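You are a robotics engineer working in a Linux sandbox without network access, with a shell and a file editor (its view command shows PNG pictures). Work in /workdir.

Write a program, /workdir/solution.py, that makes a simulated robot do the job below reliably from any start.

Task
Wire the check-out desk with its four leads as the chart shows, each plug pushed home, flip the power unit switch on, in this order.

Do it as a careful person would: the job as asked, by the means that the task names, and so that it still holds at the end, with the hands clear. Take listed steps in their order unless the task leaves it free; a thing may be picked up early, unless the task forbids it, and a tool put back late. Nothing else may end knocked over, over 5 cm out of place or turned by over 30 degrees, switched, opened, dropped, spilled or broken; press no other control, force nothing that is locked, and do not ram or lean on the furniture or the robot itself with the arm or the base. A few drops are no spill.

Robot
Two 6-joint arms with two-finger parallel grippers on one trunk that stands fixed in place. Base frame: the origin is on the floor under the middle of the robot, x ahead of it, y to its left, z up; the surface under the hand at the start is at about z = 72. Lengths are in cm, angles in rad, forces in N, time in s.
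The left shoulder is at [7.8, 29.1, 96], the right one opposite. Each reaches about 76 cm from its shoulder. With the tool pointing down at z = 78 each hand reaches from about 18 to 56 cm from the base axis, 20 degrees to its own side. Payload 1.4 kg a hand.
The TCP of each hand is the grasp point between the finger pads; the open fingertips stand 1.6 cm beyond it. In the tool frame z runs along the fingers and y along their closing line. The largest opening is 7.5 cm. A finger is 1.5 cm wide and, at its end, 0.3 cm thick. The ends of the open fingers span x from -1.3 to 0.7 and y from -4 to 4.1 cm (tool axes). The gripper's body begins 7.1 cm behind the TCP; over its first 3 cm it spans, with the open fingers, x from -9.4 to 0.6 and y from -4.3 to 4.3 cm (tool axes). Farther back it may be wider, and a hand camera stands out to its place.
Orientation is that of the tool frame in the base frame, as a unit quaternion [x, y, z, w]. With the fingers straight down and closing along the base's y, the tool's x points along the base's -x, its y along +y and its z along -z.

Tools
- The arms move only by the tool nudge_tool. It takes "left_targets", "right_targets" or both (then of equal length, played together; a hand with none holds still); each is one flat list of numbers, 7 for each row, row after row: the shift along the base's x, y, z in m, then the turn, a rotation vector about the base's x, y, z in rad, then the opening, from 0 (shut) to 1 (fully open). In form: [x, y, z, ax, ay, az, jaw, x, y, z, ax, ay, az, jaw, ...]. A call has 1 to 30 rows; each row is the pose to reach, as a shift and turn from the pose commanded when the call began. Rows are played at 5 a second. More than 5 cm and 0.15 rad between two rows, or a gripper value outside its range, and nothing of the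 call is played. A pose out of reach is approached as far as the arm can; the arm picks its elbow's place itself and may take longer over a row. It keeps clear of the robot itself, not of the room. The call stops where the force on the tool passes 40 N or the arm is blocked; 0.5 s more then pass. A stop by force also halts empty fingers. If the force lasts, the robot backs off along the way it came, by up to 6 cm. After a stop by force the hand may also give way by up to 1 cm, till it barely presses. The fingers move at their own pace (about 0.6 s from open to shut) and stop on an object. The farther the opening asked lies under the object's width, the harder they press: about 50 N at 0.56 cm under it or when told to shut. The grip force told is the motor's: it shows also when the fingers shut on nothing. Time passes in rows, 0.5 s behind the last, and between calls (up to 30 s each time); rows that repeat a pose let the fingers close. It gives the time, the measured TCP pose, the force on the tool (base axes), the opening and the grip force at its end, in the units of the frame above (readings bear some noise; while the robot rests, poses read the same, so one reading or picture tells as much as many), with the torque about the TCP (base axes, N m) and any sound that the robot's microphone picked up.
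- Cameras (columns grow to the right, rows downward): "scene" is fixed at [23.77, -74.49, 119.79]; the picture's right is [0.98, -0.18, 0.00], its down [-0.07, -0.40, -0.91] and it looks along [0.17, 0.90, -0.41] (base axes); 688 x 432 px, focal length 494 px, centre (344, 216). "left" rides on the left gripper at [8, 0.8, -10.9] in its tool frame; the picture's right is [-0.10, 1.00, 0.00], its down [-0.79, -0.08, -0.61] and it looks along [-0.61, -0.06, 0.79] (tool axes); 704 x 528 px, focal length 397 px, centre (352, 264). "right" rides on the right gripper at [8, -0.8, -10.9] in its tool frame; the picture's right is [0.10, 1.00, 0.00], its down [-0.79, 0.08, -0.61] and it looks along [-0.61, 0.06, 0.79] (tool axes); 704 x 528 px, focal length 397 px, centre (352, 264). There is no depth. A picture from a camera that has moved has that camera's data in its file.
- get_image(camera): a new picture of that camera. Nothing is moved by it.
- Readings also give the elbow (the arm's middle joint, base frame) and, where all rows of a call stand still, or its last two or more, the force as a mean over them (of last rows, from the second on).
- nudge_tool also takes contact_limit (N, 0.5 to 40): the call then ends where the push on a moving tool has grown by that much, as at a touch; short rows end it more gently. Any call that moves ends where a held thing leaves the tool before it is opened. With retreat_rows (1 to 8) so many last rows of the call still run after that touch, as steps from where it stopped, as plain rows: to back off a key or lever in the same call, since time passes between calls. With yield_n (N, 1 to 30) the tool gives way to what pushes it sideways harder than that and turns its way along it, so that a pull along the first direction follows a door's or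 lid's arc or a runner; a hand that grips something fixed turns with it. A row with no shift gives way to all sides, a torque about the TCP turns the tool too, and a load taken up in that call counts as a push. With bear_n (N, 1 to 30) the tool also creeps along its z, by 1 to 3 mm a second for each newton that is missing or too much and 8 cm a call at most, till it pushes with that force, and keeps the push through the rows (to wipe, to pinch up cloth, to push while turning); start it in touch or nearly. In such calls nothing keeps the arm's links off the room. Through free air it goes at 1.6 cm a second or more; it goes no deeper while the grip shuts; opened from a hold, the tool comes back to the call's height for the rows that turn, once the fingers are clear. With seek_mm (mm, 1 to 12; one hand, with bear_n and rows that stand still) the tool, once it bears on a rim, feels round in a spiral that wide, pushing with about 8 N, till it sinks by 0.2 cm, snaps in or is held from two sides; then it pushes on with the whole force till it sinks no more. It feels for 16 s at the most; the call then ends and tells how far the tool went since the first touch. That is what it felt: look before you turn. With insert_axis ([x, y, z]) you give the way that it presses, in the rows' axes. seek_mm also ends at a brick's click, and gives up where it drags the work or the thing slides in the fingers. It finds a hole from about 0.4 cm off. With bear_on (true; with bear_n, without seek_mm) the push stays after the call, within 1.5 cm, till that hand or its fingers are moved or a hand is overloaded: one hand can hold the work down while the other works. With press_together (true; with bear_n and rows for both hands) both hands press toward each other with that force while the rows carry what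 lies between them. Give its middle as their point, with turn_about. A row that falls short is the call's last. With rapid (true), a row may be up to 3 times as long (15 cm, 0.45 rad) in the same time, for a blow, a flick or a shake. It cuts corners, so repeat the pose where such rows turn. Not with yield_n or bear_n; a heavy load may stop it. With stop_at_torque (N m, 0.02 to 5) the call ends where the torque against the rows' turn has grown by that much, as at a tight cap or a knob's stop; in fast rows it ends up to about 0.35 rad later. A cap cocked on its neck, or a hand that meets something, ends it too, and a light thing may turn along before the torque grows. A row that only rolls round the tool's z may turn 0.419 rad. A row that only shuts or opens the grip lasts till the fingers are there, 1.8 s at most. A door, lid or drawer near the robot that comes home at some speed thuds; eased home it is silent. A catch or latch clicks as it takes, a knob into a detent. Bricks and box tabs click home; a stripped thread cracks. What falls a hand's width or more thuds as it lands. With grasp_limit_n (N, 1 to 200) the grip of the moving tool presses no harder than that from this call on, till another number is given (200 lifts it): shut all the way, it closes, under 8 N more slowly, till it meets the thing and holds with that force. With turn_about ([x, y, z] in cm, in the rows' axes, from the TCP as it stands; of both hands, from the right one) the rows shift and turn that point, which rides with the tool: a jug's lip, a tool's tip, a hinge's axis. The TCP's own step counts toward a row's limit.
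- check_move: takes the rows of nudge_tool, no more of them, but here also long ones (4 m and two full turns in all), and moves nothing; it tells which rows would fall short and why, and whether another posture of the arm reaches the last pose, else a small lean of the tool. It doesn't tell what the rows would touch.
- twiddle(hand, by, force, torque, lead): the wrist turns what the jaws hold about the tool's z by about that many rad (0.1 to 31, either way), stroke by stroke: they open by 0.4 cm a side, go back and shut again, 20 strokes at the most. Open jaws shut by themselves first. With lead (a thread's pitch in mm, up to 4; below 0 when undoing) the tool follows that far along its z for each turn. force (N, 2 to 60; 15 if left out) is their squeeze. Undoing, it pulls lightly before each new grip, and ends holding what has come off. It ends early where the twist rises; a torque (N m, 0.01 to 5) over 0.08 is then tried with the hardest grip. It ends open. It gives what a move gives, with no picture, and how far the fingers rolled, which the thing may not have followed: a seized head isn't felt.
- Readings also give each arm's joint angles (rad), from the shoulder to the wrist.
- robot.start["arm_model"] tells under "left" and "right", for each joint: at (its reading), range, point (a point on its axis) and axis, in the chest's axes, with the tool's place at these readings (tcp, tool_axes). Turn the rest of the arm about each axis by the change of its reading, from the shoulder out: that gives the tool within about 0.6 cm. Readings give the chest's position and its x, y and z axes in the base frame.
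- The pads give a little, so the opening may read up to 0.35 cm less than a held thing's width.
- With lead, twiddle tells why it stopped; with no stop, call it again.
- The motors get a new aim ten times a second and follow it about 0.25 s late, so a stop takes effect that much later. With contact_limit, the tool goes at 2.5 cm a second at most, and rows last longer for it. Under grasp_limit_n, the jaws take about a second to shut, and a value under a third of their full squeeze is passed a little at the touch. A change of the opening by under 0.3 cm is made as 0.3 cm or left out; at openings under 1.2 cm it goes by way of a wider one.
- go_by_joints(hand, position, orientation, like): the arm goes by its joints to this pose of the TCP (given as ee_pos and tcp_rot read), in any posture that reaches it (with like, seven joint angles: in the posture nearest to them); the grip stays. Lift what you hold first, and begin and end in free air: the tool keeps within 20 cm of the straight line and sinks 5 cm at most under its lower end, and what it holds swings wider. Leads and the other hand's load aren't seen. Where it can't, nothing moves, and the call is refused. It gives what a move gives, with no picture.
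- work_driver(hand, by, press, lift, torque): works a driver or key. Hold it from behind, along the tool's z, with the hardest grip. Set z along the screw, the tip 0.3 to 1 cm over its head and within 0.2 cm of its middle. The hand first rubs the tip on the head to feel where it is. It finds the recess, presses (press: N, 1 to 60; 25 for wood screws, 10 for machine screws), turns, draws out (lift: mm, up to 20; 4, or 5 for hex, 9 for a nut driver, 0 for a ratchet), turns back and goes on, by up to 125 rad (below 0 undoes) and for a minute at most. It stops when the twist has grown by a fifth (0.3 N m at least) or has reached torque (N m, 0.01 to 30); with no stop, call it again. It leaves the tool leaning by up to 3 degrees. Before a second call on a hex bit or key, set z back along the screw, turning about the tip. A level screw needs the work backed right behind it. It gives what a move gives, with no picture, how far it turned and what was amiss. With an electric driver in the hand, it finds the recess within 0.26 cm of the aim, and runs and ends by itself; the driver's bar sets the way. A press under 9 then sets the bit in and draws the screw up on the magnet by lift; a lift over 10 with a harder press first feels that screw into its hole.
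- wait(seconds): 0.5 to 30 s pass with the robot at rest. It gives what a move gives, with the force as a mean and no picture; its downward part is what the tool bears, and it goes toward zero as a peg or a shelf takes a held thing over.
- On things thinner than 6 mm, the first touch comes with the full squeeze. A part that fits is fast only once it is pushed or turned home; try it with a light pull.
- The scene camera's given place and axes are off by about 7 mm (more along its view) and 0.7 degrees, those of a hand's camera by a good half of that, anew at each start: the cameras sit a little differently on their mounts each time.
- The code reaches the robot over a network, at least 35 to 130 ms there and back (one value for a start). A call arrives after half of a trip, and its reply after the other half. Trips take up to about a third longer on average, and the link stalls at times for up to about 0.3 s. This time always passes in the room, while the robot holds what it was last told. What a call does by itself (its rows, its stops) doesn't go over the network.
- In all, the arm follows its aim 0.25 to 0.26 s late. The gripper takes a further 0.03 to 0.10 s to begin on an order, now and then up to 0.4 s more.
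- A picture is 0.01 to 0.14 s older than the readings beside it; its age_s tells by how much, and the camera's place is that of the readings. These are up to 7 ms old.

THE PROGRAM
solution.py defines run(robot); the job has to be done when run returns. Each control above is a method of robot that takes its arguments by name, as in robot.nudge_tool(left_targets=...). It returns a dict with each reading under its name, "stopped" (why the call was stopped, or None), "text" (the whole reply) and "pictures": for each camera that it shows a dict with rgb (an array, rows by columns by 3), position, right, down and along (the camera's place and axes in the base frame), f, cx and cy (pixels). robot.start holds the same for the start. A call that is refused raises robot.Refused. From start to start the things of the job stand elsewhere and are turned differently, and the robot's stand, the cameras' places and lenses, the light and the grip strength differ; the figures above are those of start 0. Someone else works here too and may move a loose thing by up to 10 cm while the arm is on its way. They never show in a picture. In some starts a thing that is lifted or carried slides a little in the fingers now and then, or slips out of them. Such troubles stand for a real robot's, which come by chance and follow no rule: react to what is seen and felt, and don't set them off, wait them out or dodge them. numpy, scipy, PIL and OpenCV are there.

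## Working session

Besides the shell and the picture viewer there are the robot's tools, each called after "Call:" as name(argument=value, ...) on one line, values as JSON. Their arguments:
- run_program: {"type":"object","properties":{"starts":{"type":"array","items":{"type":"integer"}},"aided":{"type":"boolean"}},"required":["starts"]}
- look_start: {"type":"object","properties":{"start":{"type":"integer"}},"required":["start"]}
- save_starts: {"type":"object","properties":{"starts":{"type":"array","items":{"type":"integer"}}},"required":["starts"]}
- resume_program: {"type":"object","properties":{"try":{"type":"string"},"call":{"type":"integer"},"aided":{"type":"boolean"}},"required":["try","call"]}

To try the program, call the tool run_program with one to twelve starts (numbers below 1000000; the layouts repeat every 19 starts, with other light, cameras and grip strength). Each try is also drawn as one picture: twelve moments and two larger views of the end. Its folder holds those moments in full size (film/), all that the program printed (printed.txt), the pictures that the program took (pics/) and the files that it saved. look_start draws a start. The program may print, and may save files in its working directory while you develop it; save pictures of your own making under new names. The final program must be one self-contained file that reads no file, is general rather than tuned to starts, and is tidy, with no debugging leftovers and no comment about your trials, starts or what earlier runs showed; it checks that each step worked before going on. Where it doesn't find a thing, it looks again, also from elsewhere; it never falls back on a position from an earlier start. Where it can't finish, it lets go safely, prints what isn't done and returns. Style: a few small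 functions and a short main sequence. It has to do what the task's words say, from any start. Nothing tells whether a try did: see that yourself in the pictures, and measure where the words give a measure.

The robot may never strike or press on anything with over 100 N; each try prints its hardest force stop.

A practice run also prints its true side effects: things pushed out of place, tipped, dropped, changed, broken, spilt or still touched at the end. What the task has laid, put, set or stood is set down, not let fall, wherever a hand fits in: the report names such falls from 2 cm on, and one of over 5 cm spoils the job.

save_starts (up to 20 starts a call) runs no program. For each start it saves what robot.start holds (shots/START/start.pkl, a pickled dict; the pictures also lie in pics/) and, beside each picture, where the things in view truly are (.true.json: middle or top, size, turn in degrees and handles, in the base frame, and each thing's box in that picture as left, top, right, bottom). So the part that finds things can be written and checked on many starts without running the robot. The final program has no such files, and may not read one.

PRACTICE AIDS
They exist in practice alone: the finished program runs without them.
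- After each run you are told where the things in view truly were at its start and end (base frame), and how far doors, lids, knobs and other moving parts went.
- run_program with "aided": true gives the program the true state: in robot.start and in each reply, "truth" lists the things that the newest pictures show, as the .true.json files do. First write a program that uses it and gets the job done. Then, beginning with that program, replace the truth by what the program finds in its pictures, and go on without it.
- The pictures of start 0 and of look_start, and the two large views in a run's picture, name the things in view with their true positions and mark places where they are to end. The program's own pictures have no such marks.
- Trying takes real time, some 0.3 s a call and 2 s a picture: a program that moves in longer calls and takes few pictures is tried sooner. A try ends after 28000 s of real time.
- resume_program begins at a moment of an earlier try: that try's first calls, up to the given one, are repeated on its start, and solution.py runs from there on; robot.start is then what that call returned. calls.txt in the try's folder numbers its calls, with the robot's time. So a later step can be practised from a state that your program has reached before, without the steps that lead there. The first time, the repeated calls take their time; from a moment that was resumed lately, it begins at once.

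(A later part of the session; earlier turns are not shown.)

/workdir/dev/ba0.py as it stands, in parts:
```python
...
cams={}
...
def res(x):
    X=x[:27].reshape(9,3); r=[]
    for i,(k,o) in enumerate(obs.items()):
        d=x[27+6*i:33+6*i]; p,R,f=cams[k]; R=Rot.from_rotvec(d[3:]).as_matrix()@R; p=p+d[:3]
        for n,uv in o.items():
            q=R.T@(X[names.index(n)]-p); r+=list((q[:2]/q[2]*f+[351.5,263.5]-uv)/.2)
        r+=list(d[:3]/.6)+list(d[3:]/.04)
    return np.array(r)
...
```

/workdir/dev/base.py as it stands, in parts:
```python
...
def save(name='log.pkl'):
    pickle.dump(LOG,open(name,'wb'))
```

```bash
cd /workdir; cat >> dev/ba0.py <<'E'
def res2(x):
    return res(np.r_[np.c_[np.full(9,x[9]),x[:9],np.full(9,x[10])].ravel(),x[11:]])
s=least_squares(res2,np.r_[[47,35,18,14,9,5,-7,-12,-27],50,75,np.zeros(6*len(obs))])
print(s.x[:11].round(2),s.cost)
rows=[]
for k,d in zip(obs,s.x[11:].reshape(-1,6)):
    print(k,d[:3].round(2),np.degrees(d[3:]).round(1))
    p,R,f=cams[k]; R=Rot.from_rotvec(d[3:]).as_matrix()@R; p=p+d[:3]
    yc={'006_right':-20,'023_right':10,'036_left':38,'047_left':10}.get(k)
    if yc is None: continue
    S=50
    Y,Z=np.meshgrid(yc+16-np.arange(32*S)/S,s.x[10]+3.6-np.arange(int(7.2*S))/S)
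    q=(np.stack([np.full_like(Y,s.x[9]),Y,Z],-1)-p)@R
    im=cv2.remap(cv2.imread(P+k+'.png'),(q[...,0]/q[...,2]*f+351.5).astype('f4'),(q[...,1]/q[...,2]*f+263.5).astype('f4'),cv2.INTER_CUBIC)
    for y in range(-15,16):
        cv2.line(im,((16-y)*S,0),((16-y)*S,8),(0,255,255)); cv2.putText(im,str(yc+y),((16-y)*S-8,20),0,.35,(0,255,255))
    for z in range(-3,4): cv2.line(im,(0,int((3.6-z)*S)),(15,int((3.6-z)*S)),(0,255,255))
    rows.append(im)
cv2.imwrite('view/a.png',np.vstack(rows))
E
python3 dev/ba0.py | tail -13
```

```text
  75.37] 10.18995097291424
003_right [-0.02  0.    0.14] [ 1.4 -0.7  1.2]
006_right [0.06 0.08 0.2 ] [ 0.9 -1.1  1.8]
011_right [-0.15 -0.16  0.26] [ 0.3 -0.8  1.6]
017_right [-0.2  -0.29  0.23] [-0.5 -0.5  1.4]
021_right [0.17 0.04 0.12] [ 1.  -1.7  1.4]
023_right [-0.11 -0.32  0.2 ] [-0.5 -0.7  1.4]
028_left [-0.19 -0.04 -0.1 ] [-2.6  1.6  1.6]
030_left [ 0.08 -0.21 -0.3 ] [-2.7  1.2  1.6]
036_left [-0.13 -0.08 -0.17] [-0.8  1.2  2.2]
039_left [ 0.08  0.35 -0.13] [1.3 0.3 1.6]
042_left [ 0.1   0.19 -0.21] [1.3 0.7 2. ]
047_left [ 0.3   0.43 -0.25] [2.5 0.3 2.1]
```

View /workdir/view/a.png

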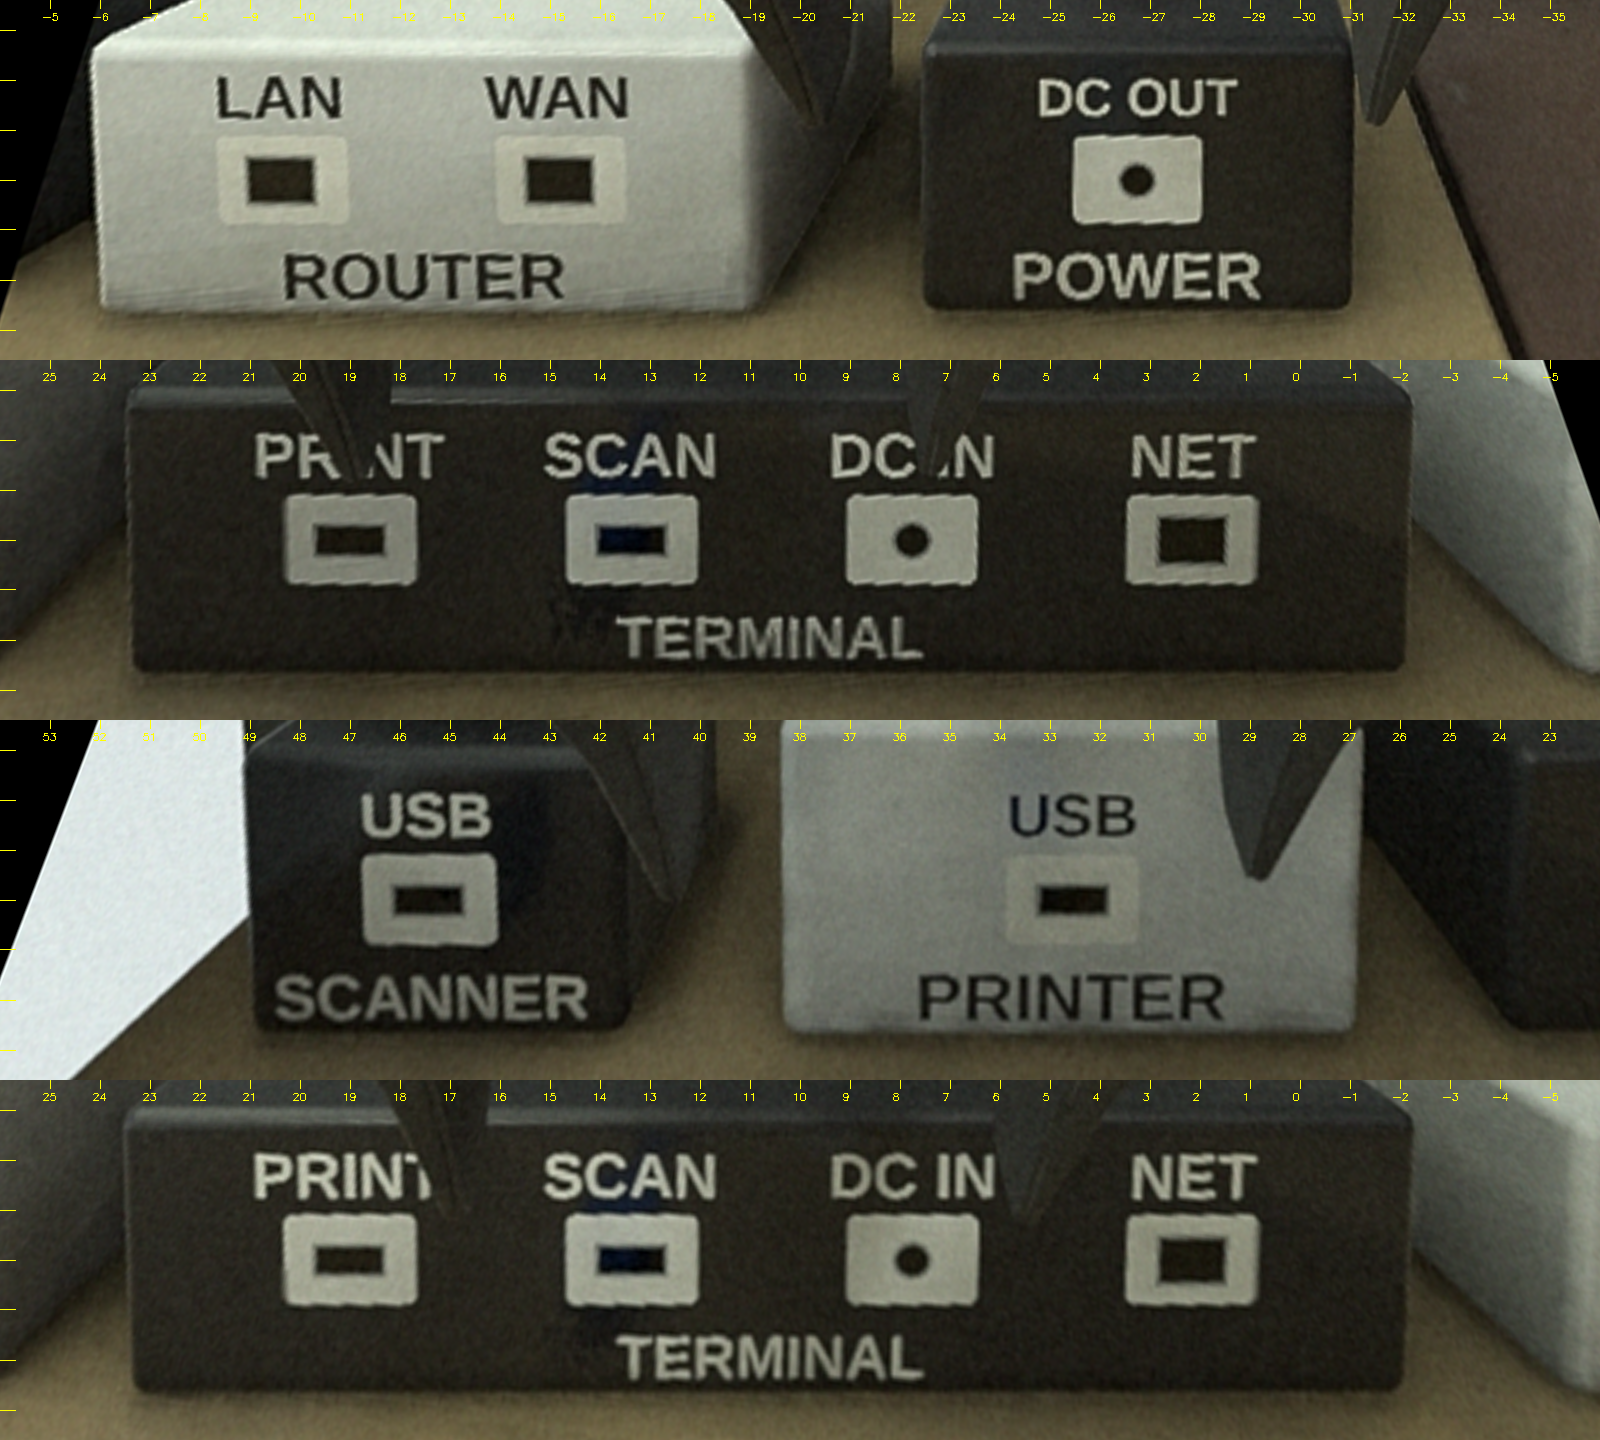

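```bash
cd /workdir; cat > dev/panel.py <<'E'
import numpy as np, cv2
from scipy.optimize import least_squares
from scipy.spatial.transform import Rotation as Rot
GLYPHS = {
 'A': (105, '14 0 52 100 91 0; 30 33 75 33'),
 'B': (105, '62 52 77 58 83 73 80 86 66 92 20 92 20 8 66 8 82 14 88 29 82 45 62 52 20 52'),
 'C': (105, '90 72 78 88 55 93 30 85 17 62 17 38 30 15 55 7 78 13 91 30'),
 'D': (105, '20 8 20 92 52 92 76 83 88 62 88 38 76 16 54 8 20 8'),
 'E': (97, '80 92 20 92 20 8 83 8; 20 51 76 51'),
 'I': (40, '20 0 20 100'),
 'L': (89, '20 100 20 8 76 8'),
 'M': (121, '19 0 19 92 29 92 60 5 92 92 102 92 102 0'),
 'N': (105, '19 0 19 92 27 92 78 8 86 8 86 100'),
 'O': (113, '56 93 30 85 17 62 17 38 30 15 56 7 83 15 96 38 96 62 83 85 56 93'),
 'P': (97, '20 0 20 92 58 92 76 85 81 68 76 50 58 43 20 43'),
 'R': (105, '20 0 20 92 62 92 80 86 85 70 79 53 62 46 20 46; 60 46 90 0'),
 'S': (97, '78 76 68 90 48 93 26 89 18 74 26 59 70 44 81 29 72 12 48 7 25 11 14 26'),
 'T': (89, '10 92 79 92; 44 92 44 0'),
 'U': (105, '19 100 19 38 27 15 52 7 77 15 85 38 85 100'),
 'W': (137, '10 100 37 2 68 98 100 2 127 100'),
 ' ': (40, '')}
HOLES={'usb':(1.4,.6),'lan':(1.4,.95),'dc':(.7,.7)}
# name, y, light case, sockets (label, y from the middle, kind)
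DEVICES=[('SCANNER',45.4,False,[('USB',0,'usb')]),('PRINTER',32.55,True,[('USB',0,'usb')]),
 ('TERMINAL',10.57,False,[('PRINT',8.4,'usb'),('SCAN',2.8,'usb'),('DC IN',-2.8,'dc'),('NET',-8.4,'lan')]),
 ('ROUTER',-12.4,True,[('LAN',2.8,'lan'),('WAN',-2.8,'lan')]),('POWER',-26.72,False,[('DC OUT',0,'dc')])]
PX=25; Y0=52; Z0=2.8; W=86*PX; H=int(5.6*PX)
def draw(fine=8):
    S=PX*fine; im=np.zeros((H*fine,W*fine),np.uint8); marks=[]
    at=lambda y,z:np.round(np.stack([(Y0-np.asarray(y))*S-.5,(Z0-np.asarray(z))*S-.5],-1)).astype(np.int32)
    def box(y,z,w,h,v): cv2.rectangle(im,at(y+w/2,z+h/2),at(y-w/2,z-h/2),v,-1)
    def word(text,y,z,h,ink,paper,tag):
        u=h/100; y+=u*sum(GLYPHS[c][0] for c in text)/2
        for c in text:
            adv,strokes=GLYPHS[c]
            if strokes:
                for s in strokes.split(';'):
                    p=np.array(s.split(),float).reshape(-1,2)
                    cv2.polylines(im,[at(y-u*p[:,0],z+u*(p[:,1]-50))],False,ink,int(19*u*S))
                for s in(1,-1): box(y-u*adv/2,z+s*(h/2+.1),u*adv+.1,.2,paper)
                marks.append((y-u*adv/2,z,max(u*adv+.2,.9),h+.35,tag))
            y-=u*adv
    for name,y,light,socks in DEVICES:
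        ink,paper=(30,200) if light else (200,30)
        box(y,0,max(abs(s[1]) for s in socks)*2+9,5.6,paper)
        word(name,y,-1.95,.86,ink,paper,name)
        for label,dy,kind in socks:
            word(label,y+dy,1.68,.75 if label=='DC OUT' else .86,ink,paper,name+label)
            box(y+dy,0,2.6,1.8,200)
            if kind=='dc': cv2.circle(im,at(y+dy,0),int(.35*S),30,-1)
            else: box(y+dy,0,*HOLES[kind],30)
            marks.append((y+dy,0,3.1,2.2,name+label+'#'))
    return cv2.GaussianBlur(cv2.resize(im,(W,H),interpolation=cv2.INTER_AREA).astype('f4'),(0,0),.8),marks
TEMPL,MARKS=draw()
class Cam:
    def __init__(s,pic,p,R): s.pic=pic; s.p=np.array(p,float); s.R=R; s.f=pic['f']; s.c=np.array([pic['cx']-.5,pic['cy']-.5])
    def proj(s,X):
        q=(X-s.p)@s.R; return q[...,:2]/np.maximum(q[...,2:],.1)*s.f+s.c
    def moved(s,d): return Cam(s.pic,s.p+d[:3],Rot.from_rotvec(d[3:]).as_matrix()@s.R)
def cam_of(pic,off):
    return Cam(pic,np.array(pic['position'])-off,Rot.from_matrix(np.array([pic['right'],pic['down'],pic['along']]).T).as_matrix())
def rectify(cam,grey,pad,px=PX):
    # panel frame: plane x=0, z=0 at sockets
    A=np.array([[0,0,0],[-1/px,0,Y0+pad-.5/px],[0,-1/px,Z0+pad-.5/px]])-np.outer(cam.p,[0,0,1])
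    K=np.array([[cam.f,0,cam.c[0]],[0,cam.f,cam.c[1]],[0,0,1]])
    return cv2.warpPerspective(grey,K@cam.R.T@A,(int(round((W/PX+2*pad)*px)),int(round((H/PX+2*pad)*px))),flags=cv2.INTER_CUBIC|cv2.WARP_INVERSE_MAP)
def window(y,z,w,h,px=PX):
    return int(round((Y0-y-w/2)*px)),int(round((Z0-z-h/2)*px)),int(round(w*px)),int(round(h*px))
def match(cam,grey,pad,T=None,least=.8):
    T=TEMPL if T is None else T
    flat=rectify(cam,grey,pad); n=int(round(pad*PX)); out=[]
    for i,(y,z,w,h,_) in enumerate(MARKS):
        u,v=cam.proj(np.array([0,y,z]))
        if not(8<u<696 and 8<v<520): continue
        a,b,w,h=window(y,z,w,h)
        m=cv2.matchTemplate(flat[b:b+h+2*n,a:a+w+2*n],T[b:b+h,a:a+w],cv2.TM_CCOEFF_NORMED)
        _,s,_,(c,r)=cv2.minMaxLoc(m)
        if s<least or not(0<c<2*n and 0<r<2*n): continue
        top=lambda a:(a[2]-a[0])/(2*(2*a[1]-a[0]-a[2])+1e-9)
        d=(np.array([c+top(m[r,c-1:c+2]),r+top(m[r-1:r+2,c])])-n)/PX
        out.append((i,s,*cam.proj(np.array([0,y-d[0],z-d[1]]))))
    return np.array(out).reshape(-1,4)
XM=np.array([[0,m[0],m[1]] for m in MARKS])
def fit(cam,prior,X,uv,sig,sd):
    def res(d):
        c=cam.moved(d); e=(c.proj(X)-uv)/sig
        e=e/(1+(e**2).sum(1,keepdims=True)/8)**.25
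        return np.r_[e.ravel(),np.r_[c.p-prior.p,Rot.from_matrix(c.R@prior.R.T).as_rotvec()]/sd]
    s=least_squares(res,np.zeros(6),method='lm')
    return cam.moved(s.x),s.jac
UNITS=[(y+dy,.65,3.6,3.5) for _,y,_,ss in DEVICES for _,dy,_ in ss]+[(y,-1.95,.9*len(n),1.2) for n,y,_,_ in DEVICES]
def coarse(prior,grey,pad,sd,px=12.5):
    flat=rectify(prior,cv2.GaussianBlur(grey,(0,0),.7),pad,px); T=cv2.resize(TEMPL,None,fx=px/PX,fy=px/PX,interpolation=cv2.INTER_AREA); n=int(round(pad*px))
    maps=[]
    for y,z,w,h in UNITS:
        a,b,w,h=window(y,z,w,h,px)
        maps.append(np.nan_to_num(cv2.matchTemplate(flat[b:b+h+2*n,a:a+w+2*n],T[b:b+h,a:a+w],cv2.TM_CCOEFF_NORMED)).clip(0,.999))
    k=int(.9*px); total=sum(np.maximum(cv2.dilate(m,np.ones((2*k+1,2*k+1)))-.45,0)**2 for m in maps)
    total=cv2.GaussianBlur(total,(0,0),3)
    _,_,_,(c,r)=cv2.minMaxLoc(total); X=[];uv=[]; k+=4
    for (y,z,_,_),m in zip(UNITS,maps):
        r0,c0=max(r-k,0),max(c-k,0)
        _,s,_,(cc,rr)=cv2.minMaxLoc(m[r0:r+k+1,c0:c+k+1])
        if s>.6: X.append([0,y,z]); uv.append(prior.proj(np.array([0,y-(cc+c0-n)/px,z-(rr+r0-n)/px])))
    if not X: return None
    return fit(prior,prior,np.array(X),np.array(uv),1.5,sd)[0]
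def locate(prior,pad=4,sd=np.array([1,1,1,.05,.05,.05]),T=None):
    grey=cv2.cvtColor(prior.pic['rgb'],cv2.COLOR_RGB2GRAY).astype('f4')
    cam=coarse(prior,grey,pad,sd)
    if cam is None: return None
    for pad,sig,least in((.4,1,.7),(.4,.5,.75),(.16,.25,.8),(.16,.25,.8)):
        m=match(cam,grey,pad,T,least)
        if len(m)<4: return None
        cam,J=fit(cam,prior,XM[m[:,0].astype(int)],m[:,2:],sig,sd)
    cam.m=m; cam.err=cam.proj(XM[m[:,0].astype(int)])-m[:,2:]; cam.cov=np.linalg.inv(J.T@J)
    return cam
E
cat > dev/t1.py <<'E'
import sys,pickle,time; sys.path.insert(0,'dev')
from panel import *
np.set_printoptions(precision=2,suppress=True,linewidth=200)
cv2.imwrite('view/t.png',np.vstack([TEMPL[:,:1075],TEMPL[:,1075:]]))
out=[]
for st in (0,1,8):
    L=pickle.load(open(f'runs/004_start{st}/log.pkl','rb'))
    for tag,side,rep in L:
        if tag!='v': continue
        pr=cam_of(rep['pictures'][side],rep['off']+[50.3,-.5,74.8]); t=time.time()
        c=locate(pr)
        if c is None: print(st,side,pr.p,'FAIL'); continue
        if st==0 or len(c.m)<10 or c.err.std()>.5: print(st,side,pr.p,len(c.m),'%.2f %.2f'%(np.median(c.m[:,1]),c.err.std()),c.p-pr.p,np.degrees(Rot.from_matrix(c.R@pr.R.T).as_rotvec()),np.degrees(np.sqrt(np.diag(c.cov))[3:]),'%.2f'%(time.time()-t))
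        out.append((st,side,rep,c))
pickle.dump(out,open('dev/views.pkl','wb'))
E
python3 dev/t1.py
```

```text
0 right [-20.27 -29.2   21.82] 23 0.92 0.45 [ 0.47 -0.32  0.11] [ 1.39 -0.07  0.63] [0.07 0.21 0.06] 0.08
0 right [-17.25 -27.11  12.88] 20 0.93 0.67 [ 0.61 -0.78  0.18] [1.46 0.26 1.91] [0.09 0.2  0.11] 0.07
0 right [-18.92 -27.92   8.34] 19 0.92 0.63 [ 0.33 -0.65  0.26] [0.99 1.9  2.06] [0.06 0.25 0.13] 0.07
0 right [-21.74 -17.89  20.89] 21 0.94 0.47 [ 0.79 -0.76 -0.1 ] [ 1.72 -1.86  2.11] [0.06 0.24 0.06] 0.08
0 right [-17.92 -17.66  13.08] 21 0.94 0.63 [ 0.21 -0.77  0.33] [1.23 0.21 1.5 ] [0.09 0.2  0.12] 0.07
0 right [-20.87 -11.51  20.32] 37 0.95 0.50 [ 0.51 -0.67 -0.03] [ 1.24 -1.11  1.34] [0.03 0.15 0.03] 0.08
0 right [-17.29 -10.9   12.87] 25 0.95 0.56 [-0.06 -0.81  0.19] [0.47 0.69 0.91] [0.02 0.14 0.03] 0.08
0 right [-19.   -15.68   7.53] 30 0.94 0.62 [ 0.28 -0.79  0.09] [-0.13  0.88  1.39] [0.02 0.16 0.04] 0.10
0 right [-21.32  -3.72  21.83] 48 0.94 0.51 [ 0.68 -0.69  0.02] [ 1.14 -1.38  1.68] [0.02 0.14 0.02] 0.10
0 right [-18.38  -2.6   13.54] 35 0.95 0.73 [-0.15 -0.73  0.3 ] [0.12 1.05 1.5 ] [0.02 0.14 0.03] 0.09
0 right [-19.66   3.75  22.09] 41 0.94 0.41 [ 0.59 -0.39  0.04] [ 0.74 -1.17  0.77] [0.03 0.14 0.03] 0.09
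0 right [-18.33  -1.1   11.42] 25 0.94 0.58 [ 0.12 -0.92  0.04] [-0.66  0.84  0.22] [0.03 0.18 0.05] 0.08
0 right [-18.11  -2.48   6.96] 28 0.95 0.67 [ 0.25 -1.12 -0.29] [-0.82  0.43  1.23] [0.02 0.2  0.05] 0.09
0 right [-19.92   6.25  21.54] 39 0.95 0.49 [ 0.8  -0.62 -0.3 ] [ 1.46 -2.08  1.43] [0.02 0.15 0.02] 0.09
0 right [-19.01   2.82  10.76] 21 0.96 0.45 [ 0.02 -0.99 -0.18] [-0.83  0.72  1.22] [0.03 0.3  0.05] 0.08
0 right [-17.62   3.08   7.51] 24 0.94 0.55 [ 0.09 -1.13 -0.14] [-0.97  0.74  1.86] [0.03 0.2  0.04] 0.08
0 left [-21.3    8.95  21.21] 39 0.93 0.43 [ 0.6   0.16 -0.27] [2.86 1.14 1.66] [0.04 0.16 0.04] 0.09
0 left [-18.52   5.63  13.51] 27 0.94 0.59 [ 0.65  0.01 -0.51] [2.94 1.2  1.29] [0.04 0.18 0.05] 0.08
0 left [-18.8    8.91   7.13] 23 0.96 0.77 [ 0.44  0.4  -1.03] [2.22 1.28 2.4 ] [0.04 0.34 0.11] 0.08
0 left [-20.38  15.04  21.2 ] 26 0.92 0.32 [ 0.69 -0.56 -0.36] [2.91 0.31 2.1 ] [0.04 0.2  0.04] 0.10
0 left [-18.63  13.51  12.55] 28 0.95 0.62 [ 0.71 -0.07 -0.54] [2.02 0.81 2.25] [0.03 0.17 0.04] 0.09
0 left [-19.19  13.26   8.81] 29 0.96 0.61 [ 0.37  0.11 -0.81] [1.91 1.53 2.35] [0.02 0.21 0.03] 0.09
0 left [-21.69  19.18  20.48] 30 0.93 0.37 [ 0.7  -0.68 -0.5 ] [ 2.42 -0.03  2.45] [0.03 0.21 0.03] 0.09
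0 left [-19.02  18.03  12.31] 25 0.95 0.55 [ 0.02 -0.32 -0.38] [1.82 2.41 1.62] [0.03 0.19 0.04] 0.09
0 left [-17.72  23.79   9.02] 24 0.95 0.55 [ 0.12 -0.35 -0.63] [1.07 1.42 2.68] [0.02 0.2  0.04] 0.09
0 left [-19.41  28.55  21.36] 29 0.91 0.45 [ 0.77 -0.71  0.04] [1.49 0.61 2.1 ] [0.03 0.18 0.03] 0.09
0 left [-18.45  24.05  12.59] 31 0.94 0.60 [ 0.4  -0.38 -0.21] [0.94 1.9  1.82] [0.02 0.15 0.03] 0.08
0 left [-21.15  33.55  20.17] 38 0.91 0.55 [ 0.54 -0.66 -0.15] [0.58 1.21 2.5 ] [0.03 0.15 0.03] 0.09
0 left [-17.78  33.53  12.78] 23 0.94 0.67 [-0.11 -0.67 -0.06] [-0.12  3.14  1.79] [0.03 0.18 0.04] 0.07
0 left [-17.25  32.05   9.91] 18 0.94 0.68 [ 0.22 -0.15 -0.03] [-0.62  3.41  1.13] [0.04 0.23 0.08] 0.08
0 left [-20.07  39.33  20.93] 17 0.93 0.34 [ 0.69 -0.62 -0.32] [-0.01  0.27  2.25] [0.07 0.21 0.06] 0.07
0 left [-17.97  40.68  12.11] 18 0.95 0.35 [ 0.13 -0.79 -0.49] [-1.18  1.71  1.88] [0.04 0.22 0.06] 0.06
0 left [-20.25  44.11  21.48] 23 0.92 0.30 [ 0.77 -0.64 -0.23] [-0.98  0.67  1.67] [0.06 0.21 0.06] 0.07
0 left [-18.48  44.45  13.28] 11 0.95 0.23 [-0.16 -0.48 -0.53] [-2.42  2.32  0.81] [0.24 0.46 0.28] 0.06
0 left [-19.67  44.04   7.92] 13 0.95 0.19 [-0.12 -0.81 -1.03] [-2.31  2.56  1.1 ] [0.09 0.35 0.22] 0.06
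1 right [-18.36 -25.51  13.26] 18 0.91 0.67 [ 1.13 -0.71 -0.31] [-3.12  3.42  3.61] [0.09 0.2  0.12] 0.07
1 right [-17.87 -28.5    9.58] 20 0.95 0.79 [ 1.59 -0.47 -0.28] [-3.72  3.04  2.43] [0.06 0.21 0.11] 0.07
1 right [-16.83 -21.89  13.49] 21 0.95 0.75 [ 1.29 -0.56 -0.35] [-3.98  1.72  2.83] [0.09 0.18 0.12] 0.07
1 right [-21.87 -15.66  20.15] 33 0.91 0.54 [ 1.76 -0.88 -0.75] [-4.14 -0.02  3.24] [0.02 0.17 0.02] 0.10
1 right [-18.05 -11.92  12.91] 21 0.94 0.70 [ 1.05 -1.07 -0.54] [-4.86  1.31  3.81] [0.03 0.18 0.04] 0.08
1 right [-18.38 -14.78   7.53] 16 0.95 0.75 [ 1.25 -1.1  -0.69] [-5.65  1.03  1.48] [0.02 0.24 0.04] 0.09
1 right [-19.11  -3.33  13.52] 32 0.94 0.71 [ 0.93 -1.14 -0.65] [-5.83  0.74  2.83] [0.03 0.15 0.04] 0.09
1 right [-17.73   2.92  13.67] 33 0.95 0.61 [ 1.22 -1.4  -0.86] [-5.81  0.13  2.75] [0.02 0.13 0.03] 0.08
1 right [-18.41  -0.75   7.43] 28 0.95 0.73 [ 1.6  -1.33 -0.96] [-6.15 -0.39  1.76] [0.02 0.19 0.04] 0.08
1 right [-20.75   8.17  22.33] 39 0.92 0.52 [ 0.93 -1.98 -2.37] [-6.91 -0.51  3.16] [0.02 0.14 0.02] 0.09
1 right [-19.44   7.06  11.23] 26 0.95 0.70 [ 1.06 -1.18 -1.03] [-6.58  0.24  2.87] [0.02 0.18 0.04] 0.08
1 right [-18.84   9.29   8.31] 32 0.96 0.76 [ 1.37 -1.52 -1.3 ] [-6.18 -0.89  2.78] [0.02 0.18 0.03] 0.09
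1 left [-18.88   7.59  13.14] 28 0.95 0.59 [ 0.59  0.42 -0.81] [3.72 1.03 0.34] [0.03 0.19 0.04] 0.08
1 left [-16.52  11.01   9.86] 33 0.96 0.73 [ 0.64  0.09 -0.75] [3.54 0.56 0.8 ] [0.02 0.15 0.03] 0.09
1 left [-17.69  15.58   8.3 ] 24 0.97 0.54 [ 0.57  0.17 -1.05] [ 3.09  0.71 -0.01] [0.04 0.24 0.1 ] 0.08
1 left [-18.6   18.04  12.35] 24 0.95 0.55 [ 0.29 -0.03 -0.87] [2.89 1.47 0.11] [0.04 0.19 0.05] 0.08
1 left [-19.06  17.62   8.26] 26 0.96 0.64 [ 0.5  -0.01 -1.25] [2.72 0.79 0.78] [0.02 0.22 0.04] 0.08
1 left [-17.36  26.79  13.55] 31 0.95 0.79 [ 0.16 -0.42 -0.37] [1.99 2.4  0.68] [0.03 0.15 0.03] 0.10
1 left [-18.93  34.27  12.82] 32 0.94 0.67 [ 0.03 -0.55 -0.32] [1.34 3.16 0.65] [0.03 0.16 0.04] 0.10
1 left [-17.8   31.11   9.44] 17 0.95 0.75 [ 0.54 -0.14 -0.51] [ 0.83  2.65 -0.63] [0.04 0.24 0.08] 0.08
8 right [-17.6  -29.26  12.24] 22 0.94 0.67 [ 0.69 -0.63 -0.57] [-0.46 -1.97  1.34] [0.08 0.19 0.11] 0.07
8 right [-17.57 -25.74   8.89] 18 0.92 0.80 [ 0.63 -0.86 -0.43] [-0.23 -1.64  2.21] [0.07 0.2  0.13] 0.08
8 right [-18.47 -20.72  12.22] 22 0.95 0.72 [ 0.2  -0.59 -0.69] [-0.23 -2.58  1.67] [0.08 0.21 0.13] 0.07
8 right [-21.68 -13.01  21.21] 43 0.86 0.52 [ 0.27 -0.59 -0.84] [ 0.15 -3.17  1.47] [0.02 0.15 0.02] 0.10
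8 right [-18.21 -15.36  13.25] 38 0.90 0.71 [ 0.34 -0.46 -0.51] [-0.21 -2.45  1.53] [0.02 0.13 0.02] 0.10
8 right [-17.11 -13.36   9.16] 20 0.95 0.60 [ 0.08 -0.51 -0.62] [-0.76 -3.04  0.87] [0.02 0.21 0.03] 0.07
8 right [-17.54  -5.28  13.34] 32 0.95 0.55 [-0.12 -0.37 -0.69] [-0.26 -2.89  1.4 ] [0.03 0.14 0.04] 0.08
8 right [-17.96   1.78  10.77] 33 0.94 0.65 [-0.02 -0.48 -0.91] [-0.42 -3.09  1.11] [0.02 0.15 0.03] 0.08
8 right [-18.4   -0.73   8.16] 30 0.95 0.65 [ 0.19 -0.49 -0.83] [-0.62 -2.88  0.73] [0.02 0.18 0.04] 0.08
8 right [-17.91   4.33  10.65] 21 0.95 0.53 [ 0.14 -0.72 -1.05] [-0.44 -2.91  1.31] [0.03 0.21 0.04] 0.09
8 right [-16.98   9.51   9.84] 32 0.96 0.79 [-0.07 -0.39 -0.96] [-0.35 -3.13  1.06] [0.02 0.18 0.03] 0.08
8 left [-19.19   7.9   13.13] 26 0.94 0.63 [ 1.54  0.81 -1.06] [2.34 0.09 2.09] [0.07 0.19 0.11] 0.07
8 left [-17.94   7.13   9.35] 26 0.94 0.65 [ 1.75  1.01 -1.14] [ 2.12 -0.52  1.93] [0.04 0.19 0.09] 0.07
8 left [-17.86  13.81  13.61] 25 0.94 0.54 [ 1.38  0.42 -0.84] [1.97 0.6  1.82] [0.07 0.18 0.1 ] 0.07
8 left [-19.35  16.     7.5 ] 21 0.94 0.59 [ 1.46  0.6  -1.31] [1.51 0.18 1.55] [0.04 0.28 0.12] 0.08
8 left [-18.27  17.82  12.77] 28 0.92 0.64 [ 1.17  0.24 -0.93] [1.76 0.35 2.06] [0.02 0.16 0.03] 0.08
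8 left [-18.84  18.77   8.34] 23 0.92 0.73 [ 1.37  0.51 -1.17] [1.22 0.03 2.45] [0.02 0.2  0.05] 0.08
8 left [-19.98  29.71  21.68] 29 0.95 0.54 [ 1.05 -0.13 -0.42] [1.53 1.26 2.05] [0.03 0.18 0.03] 0.10
8 left [-18.98  27.92  13.38] 32 0.93 0.74 [ 1.03  0.05 -0.63] [0.79 1.33 1.88] [0.02 0.16 0.03] 0.09
8 left [-18.46  31.91  12.34] 19 0.93 0.72 [ 1.07  0.03 -0.72] [-0.25  1.2   1.72] [0.04 0.23 0.07] 0.07[ WARN:0@0.392] global loadsave.cpp:1063 imwrite_ Unsupported depth image for selected encoder is fallbacked to CV_8U.
```

```bash
cd /workdir; cat > dev/ba1.py <<'E'
import sys,pickle; sys.path.insert(0,'dev')
from panel import *
from scipy.sparse import lil_matrix
np.set_printoptions(precision=3,suppress=True,linewidth=200)
V=pickle.load(open('dev/views.pkl','rb')); N=len(MARKS)
cams=[locate(c,pad=1.2) for _,_,_,c in V]
print('rms',np.mean([c.err.std() for c in cams]))
dev=np.array([[i for i,d in enumerate(DEVICES) if m[4].startswith(d[0])][0] for m in MARKS])
issock=np.array([m[4].endswith('#') for m in MARKS])
def model(x):
    X=XM.copy(); X[:,1:]+=x[:2*N].reshape(N,2); X[:,0]+=x[2*N:2*N+5][dev]; return X
K=2*N+6
def res(x):
    X=model(x); r=[]
    for i,c in enumerate(cams):
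        cc=c.moved(x[K+6*i:K+6*i+6]); uv=c.m[:,2:]; rr=((uv-c.c)**2).sum(1,keepdims=True)/c.f**2
        e=(cc.proj(X[c.m[:,0].astype(int)])-(c.c+(uv-c.c)*(1+x[K-1]*rr)))/.15
        r.append((e/(1+(e**2).sum(1,keepdims=True)/8)**.25).ravel())
    d=x[:2*N].reshape(N,2)[issock]
    return np.r_[np.concatenate(r),x[:2*N]/2,d[:,1]/.02,(d[-1,0])/.001,(d[5,0]-d[2,0])/.001,x[2*N+2]/.001,x[2*N:2*N+5]/.05]
n=len(res(np.zeros(K+6*len(cams)))); S=lil_matrix((n,K+6*len(cams))); r=0
for i,c in enumerate(cams):
    for j in c.m[:,0].astype(int):
        for cols in (range(K+6*i,K+6*i+6),[2*j,2*j+1,2*N+dev[j],K-1]):
            for col in cols: S[r,col]=1; S[r+1,col]=1
        r+=2
S[r:,:K]=1
from scipy.optimize._numdiff import approx_derivative
x=np.zeros(S.shape[1])
for it in range(12):
    J=approx_derivative(res,x,method='2-point',sparsity=S); A=(J.T@J).toarray()
    x-=np.linalg.solve(A+1e-6*np.eye(len(x)),J.T@res(x))
print('rms',res(x)[:r].std()*.15,'dev x',x[2*N:2*N+5],'k1',x[K-1])
X=model(x); tags=[m[4] for m in MARKS]
for t in dict.fromkeys(tags):
    i=[k for k in range(N) if tags[k]==t]; d=X[i]-XM[i]
    if len(i)==1: print(t,X[i[0]]); continue
    a=np.polyfit(XM[i,1]-XM[i,1].mean(),d[:,1],1); print(t,'dy %.3f scale %.3f dz %.3f'%(a[1],1+a[0],d[:,2].mean()),d[:,1]-np.polyval(a,XM[i,1]-XM[i,1].mean()),d[:,2]-d[:,2].mean())
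pickle.dump([c.moved(x[K+6*i:K+6*i+6]) for i,c in enumerate(cams)],open('dev/cams.pkl','wb'))
E
python3 dev/ba1.py
```

```text
rms 0.5431695143676079
rms 0.07104382429144698 dev x [ 0.003 -0.004  0.    -0.008 -0.003] k1 0.0003241559865978917
SCANNER dy -0.097 scale 1.012 dz -0.068 [-0.001  0.    -0.007  0.006  0.004  0.009 -0.011] [-0.004 -0.003  0.012  0.001  0.001 -0.006 -0.001]
SCANNERUSB dy -0.106 scale 0.990 dz 0.030 [ 0. -0.  0.] [-0.008  0.006  0.002]
SCANNERUSB# [ 0.003 45.277 -0.001]
PRINTER dy 0.018 scale 1.009 dz -0.027 [-0.039 -0.031  0.107  0.029 -0.068 -0.004  0.004] [ 0.027  0.027 -0.052 -0.048 -0.007  0.027  0.027]
PRINTERUSB dy 0.033 scale 0.987 dz 0.034 [-0.     0.001 -0.   ] [-0.01   0.007  0.003]
PRINTERUSB# [-0.004 32.58  -0.006]
TERMINAL dy 0.220 scale 0.962 dz -0.063 [ 0.    -0.    -0.005  0.003  0.003  0.001  0.003 -0.005] [-0.014 -0.007 -0.008  0.011  0.005  0.001  0.006  0.007]
TERMINALPRINT dy 0.210 scale 1.017 dz 0.033 [ 0.004 -0.004 -0.004  0.002  0.002] [ 0.005 -0.    -0.004 -0.004  0.003]
TERMINALPRINT# [ 0.    19.17   0.004]
TERMINALSCAN dy 0.223 scale 0.985 dz 0.041 [-0.003  0.005 -0.002  0.   ] [-0.    -0.003  0.007 -0.004]
TERMINALSCAN# [ 0.    13.568  0.004]
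TERMINALDC IN dy 0.214 scale 0.990 dz 0.039 [-0.004  0.004  0.004 -0.004] [ 0.002 -0.001  0.003 -0.004]
TERMINALDC IN# [0.    7.971 0.007]
TERMINALNET dy 0.216 scale 1.021 dz 0.030 [-0.001  0.002 -0.001] [-0.003 -0.002  0.005]
TERMINALNET# [0.    2.37  0.003]
ROUTER dy 0.195 scale 1.088 dz -0.066 [-0.002  0.003 -0.003 -0.003  0.014 -0.009] [-0.006  0.005 -0.03   0.021  0.003  0.007]
ROUTERLAN dy 0.201 scale 1.009 dz 0.039 [-0.002  0.004 -0.002] [-0.009  0.01  -0.001]
ROUTERLAN# [-0.008 -9.424 -0.008]
ROUTERWAN dy 0.212 scale 0.974 dz 0.036 [-0.004  0.009 -0.005] [-0.012  0.01   0.001]
ROUTERWAN# [ -0.008 -15.016  -0.009]
POWER dy 0.026 scale 1.093 dz -0.062 [-0.    -0.005  0.004  0.01  -0.009] [ 0.014  0.003 -0.019 -0.003  0.006]
POWERDC OUT dy 0.013 scale 0.982 dz 0.030 [-0.    -0.004  0.009 -0.003 -0.002] [ 0.003  0.003  0.003 -0.003 -0.005]
POWERDC OUT# [ -0.003 -26.72    0.006]
```

```bash
cd /workdir; cat > dev/avg.py <<'E'
import sys,pickle; sys.path.insert(0,'dev')
from panel import *
cams=pickle.load(open('dev/cams.pkl','rb')); V=pickle.load(open('dev/views.pkl','rb'))
px=50; acc=np.zeros((H*2,W*2)); wt=np.zeros_like(acc)
for c,v in zip(cams,V):
    if v[0]==1 or c.p[2]>14: continue
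    g=cv2.cvtColor(c.pic['rgb'],cv2.COLOR_RGB2GRAY).astype('f4'); flat=rectify(c,g,0,px)
    for i,s,_,_ in v[3].m:
        if s<.88: continue
        y,z,w,h,_=MARKS[int(i)]; a,b,w,h=window(y,z,w+.2,h+.1,px); b=max(b,0)
        p=flat[b:b+h,a:a+w]; lo,hi=np.percentile(p,[12,88]); acc[b:b+h,a:a+w]+=(p-lo)/(hi-lo); wt[b:b+h,a:a+w]+=1
A=np.where(wt>0,acc/np.maximum(wt,1),.5); np.save('dev/avg.npy',A)
for y,z,w,h,t in MARKS: pass
tags=[m[4] for m in MARKS]
for t in dict.fromkeys(tags):
    ms=[m for m in MARKS if m[4]==t]; ya=ms[0][0]+ms[0][2]/2+.2; yb=ms[-1][0]-ms[-1][2]/2-.2
    light=t.startswith(('PRINTER','ROUTER'))
    if t.endswith('#'):
        y=ms[0][0]+{'SCANNE':-.123,'PRINTE':.03,'TERMIN':.2,'ROUTER':.18,'POWERD':0}[t[:6]]; a,b,w,h=window(y,0,3,2.1,px); P=A[b:b+h,a:a+w]
        cr=lambda v:[round((i+(.5-v[i])/(v[i+1]-v[i])+.5-len(v)/2)/px,3) for i in range(len(v)-1) if (v[i]-.5)*(v[i+1]-.5)<0]
        print(t,np.array(cr(P[h//2-2:h//2+2].mean(0))),np.array(cr(P[:,w//2-2:w//2+2].mean(1))))
    else:
        a,b,w,h=window((ya+yb)/2,ms[0][1],ya-yb,1.25,px); P=A[b:b+h,a:a+w]; P=np.where(wt[b:b+h,a:a+w]>0,1-P if light else P,0)
        rows=np.where(np.percentile(P,92,axis=1)>.5)[0]; cols=np.where(P.max(0)>.6)[0]
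        print(t,'z %.2f %.2f y %.2f %.2f'%(Z0-(b+rows[0])/px,Z0-(b+rows[-1]+1)/px,Y0-(a+cols[0])/px,Y0-(a+cols[-1]+1)/px))
im=(A*255).clip(0,255).astype('u1'); cv2.imwrite('view/a.png',np.vstack([im[:,100:1500],im[:,1450:2850],im[:,2850:4250]]))
E
python3 dev/avg.py
```

```text
SCANNER z -1.56 -2.46 y 48.38 42.22
SCANNERUSB z 2.16 1.28 y 46.54 44.04
SCANNERUSB# [-1.309 -0.694  0.663  1.325] [-0.906 -0.272  0.322  0.927]Traceback (most recent call last):
  File "/workdir/dev/avg.py", line 25, in <module>
    print(t,'z %.2f %.2f y %.2f %.2f'%(Z0-(b+rows[0])/px,Z0-(b+rows[-1]+1)/px,Y0-(a+cols[0])/px,Y0-(a+cols[-1]+1)/px))
                                             ~~~~^^^
IndexError: index 0 is out of bounds for axis 0 with size 0
```

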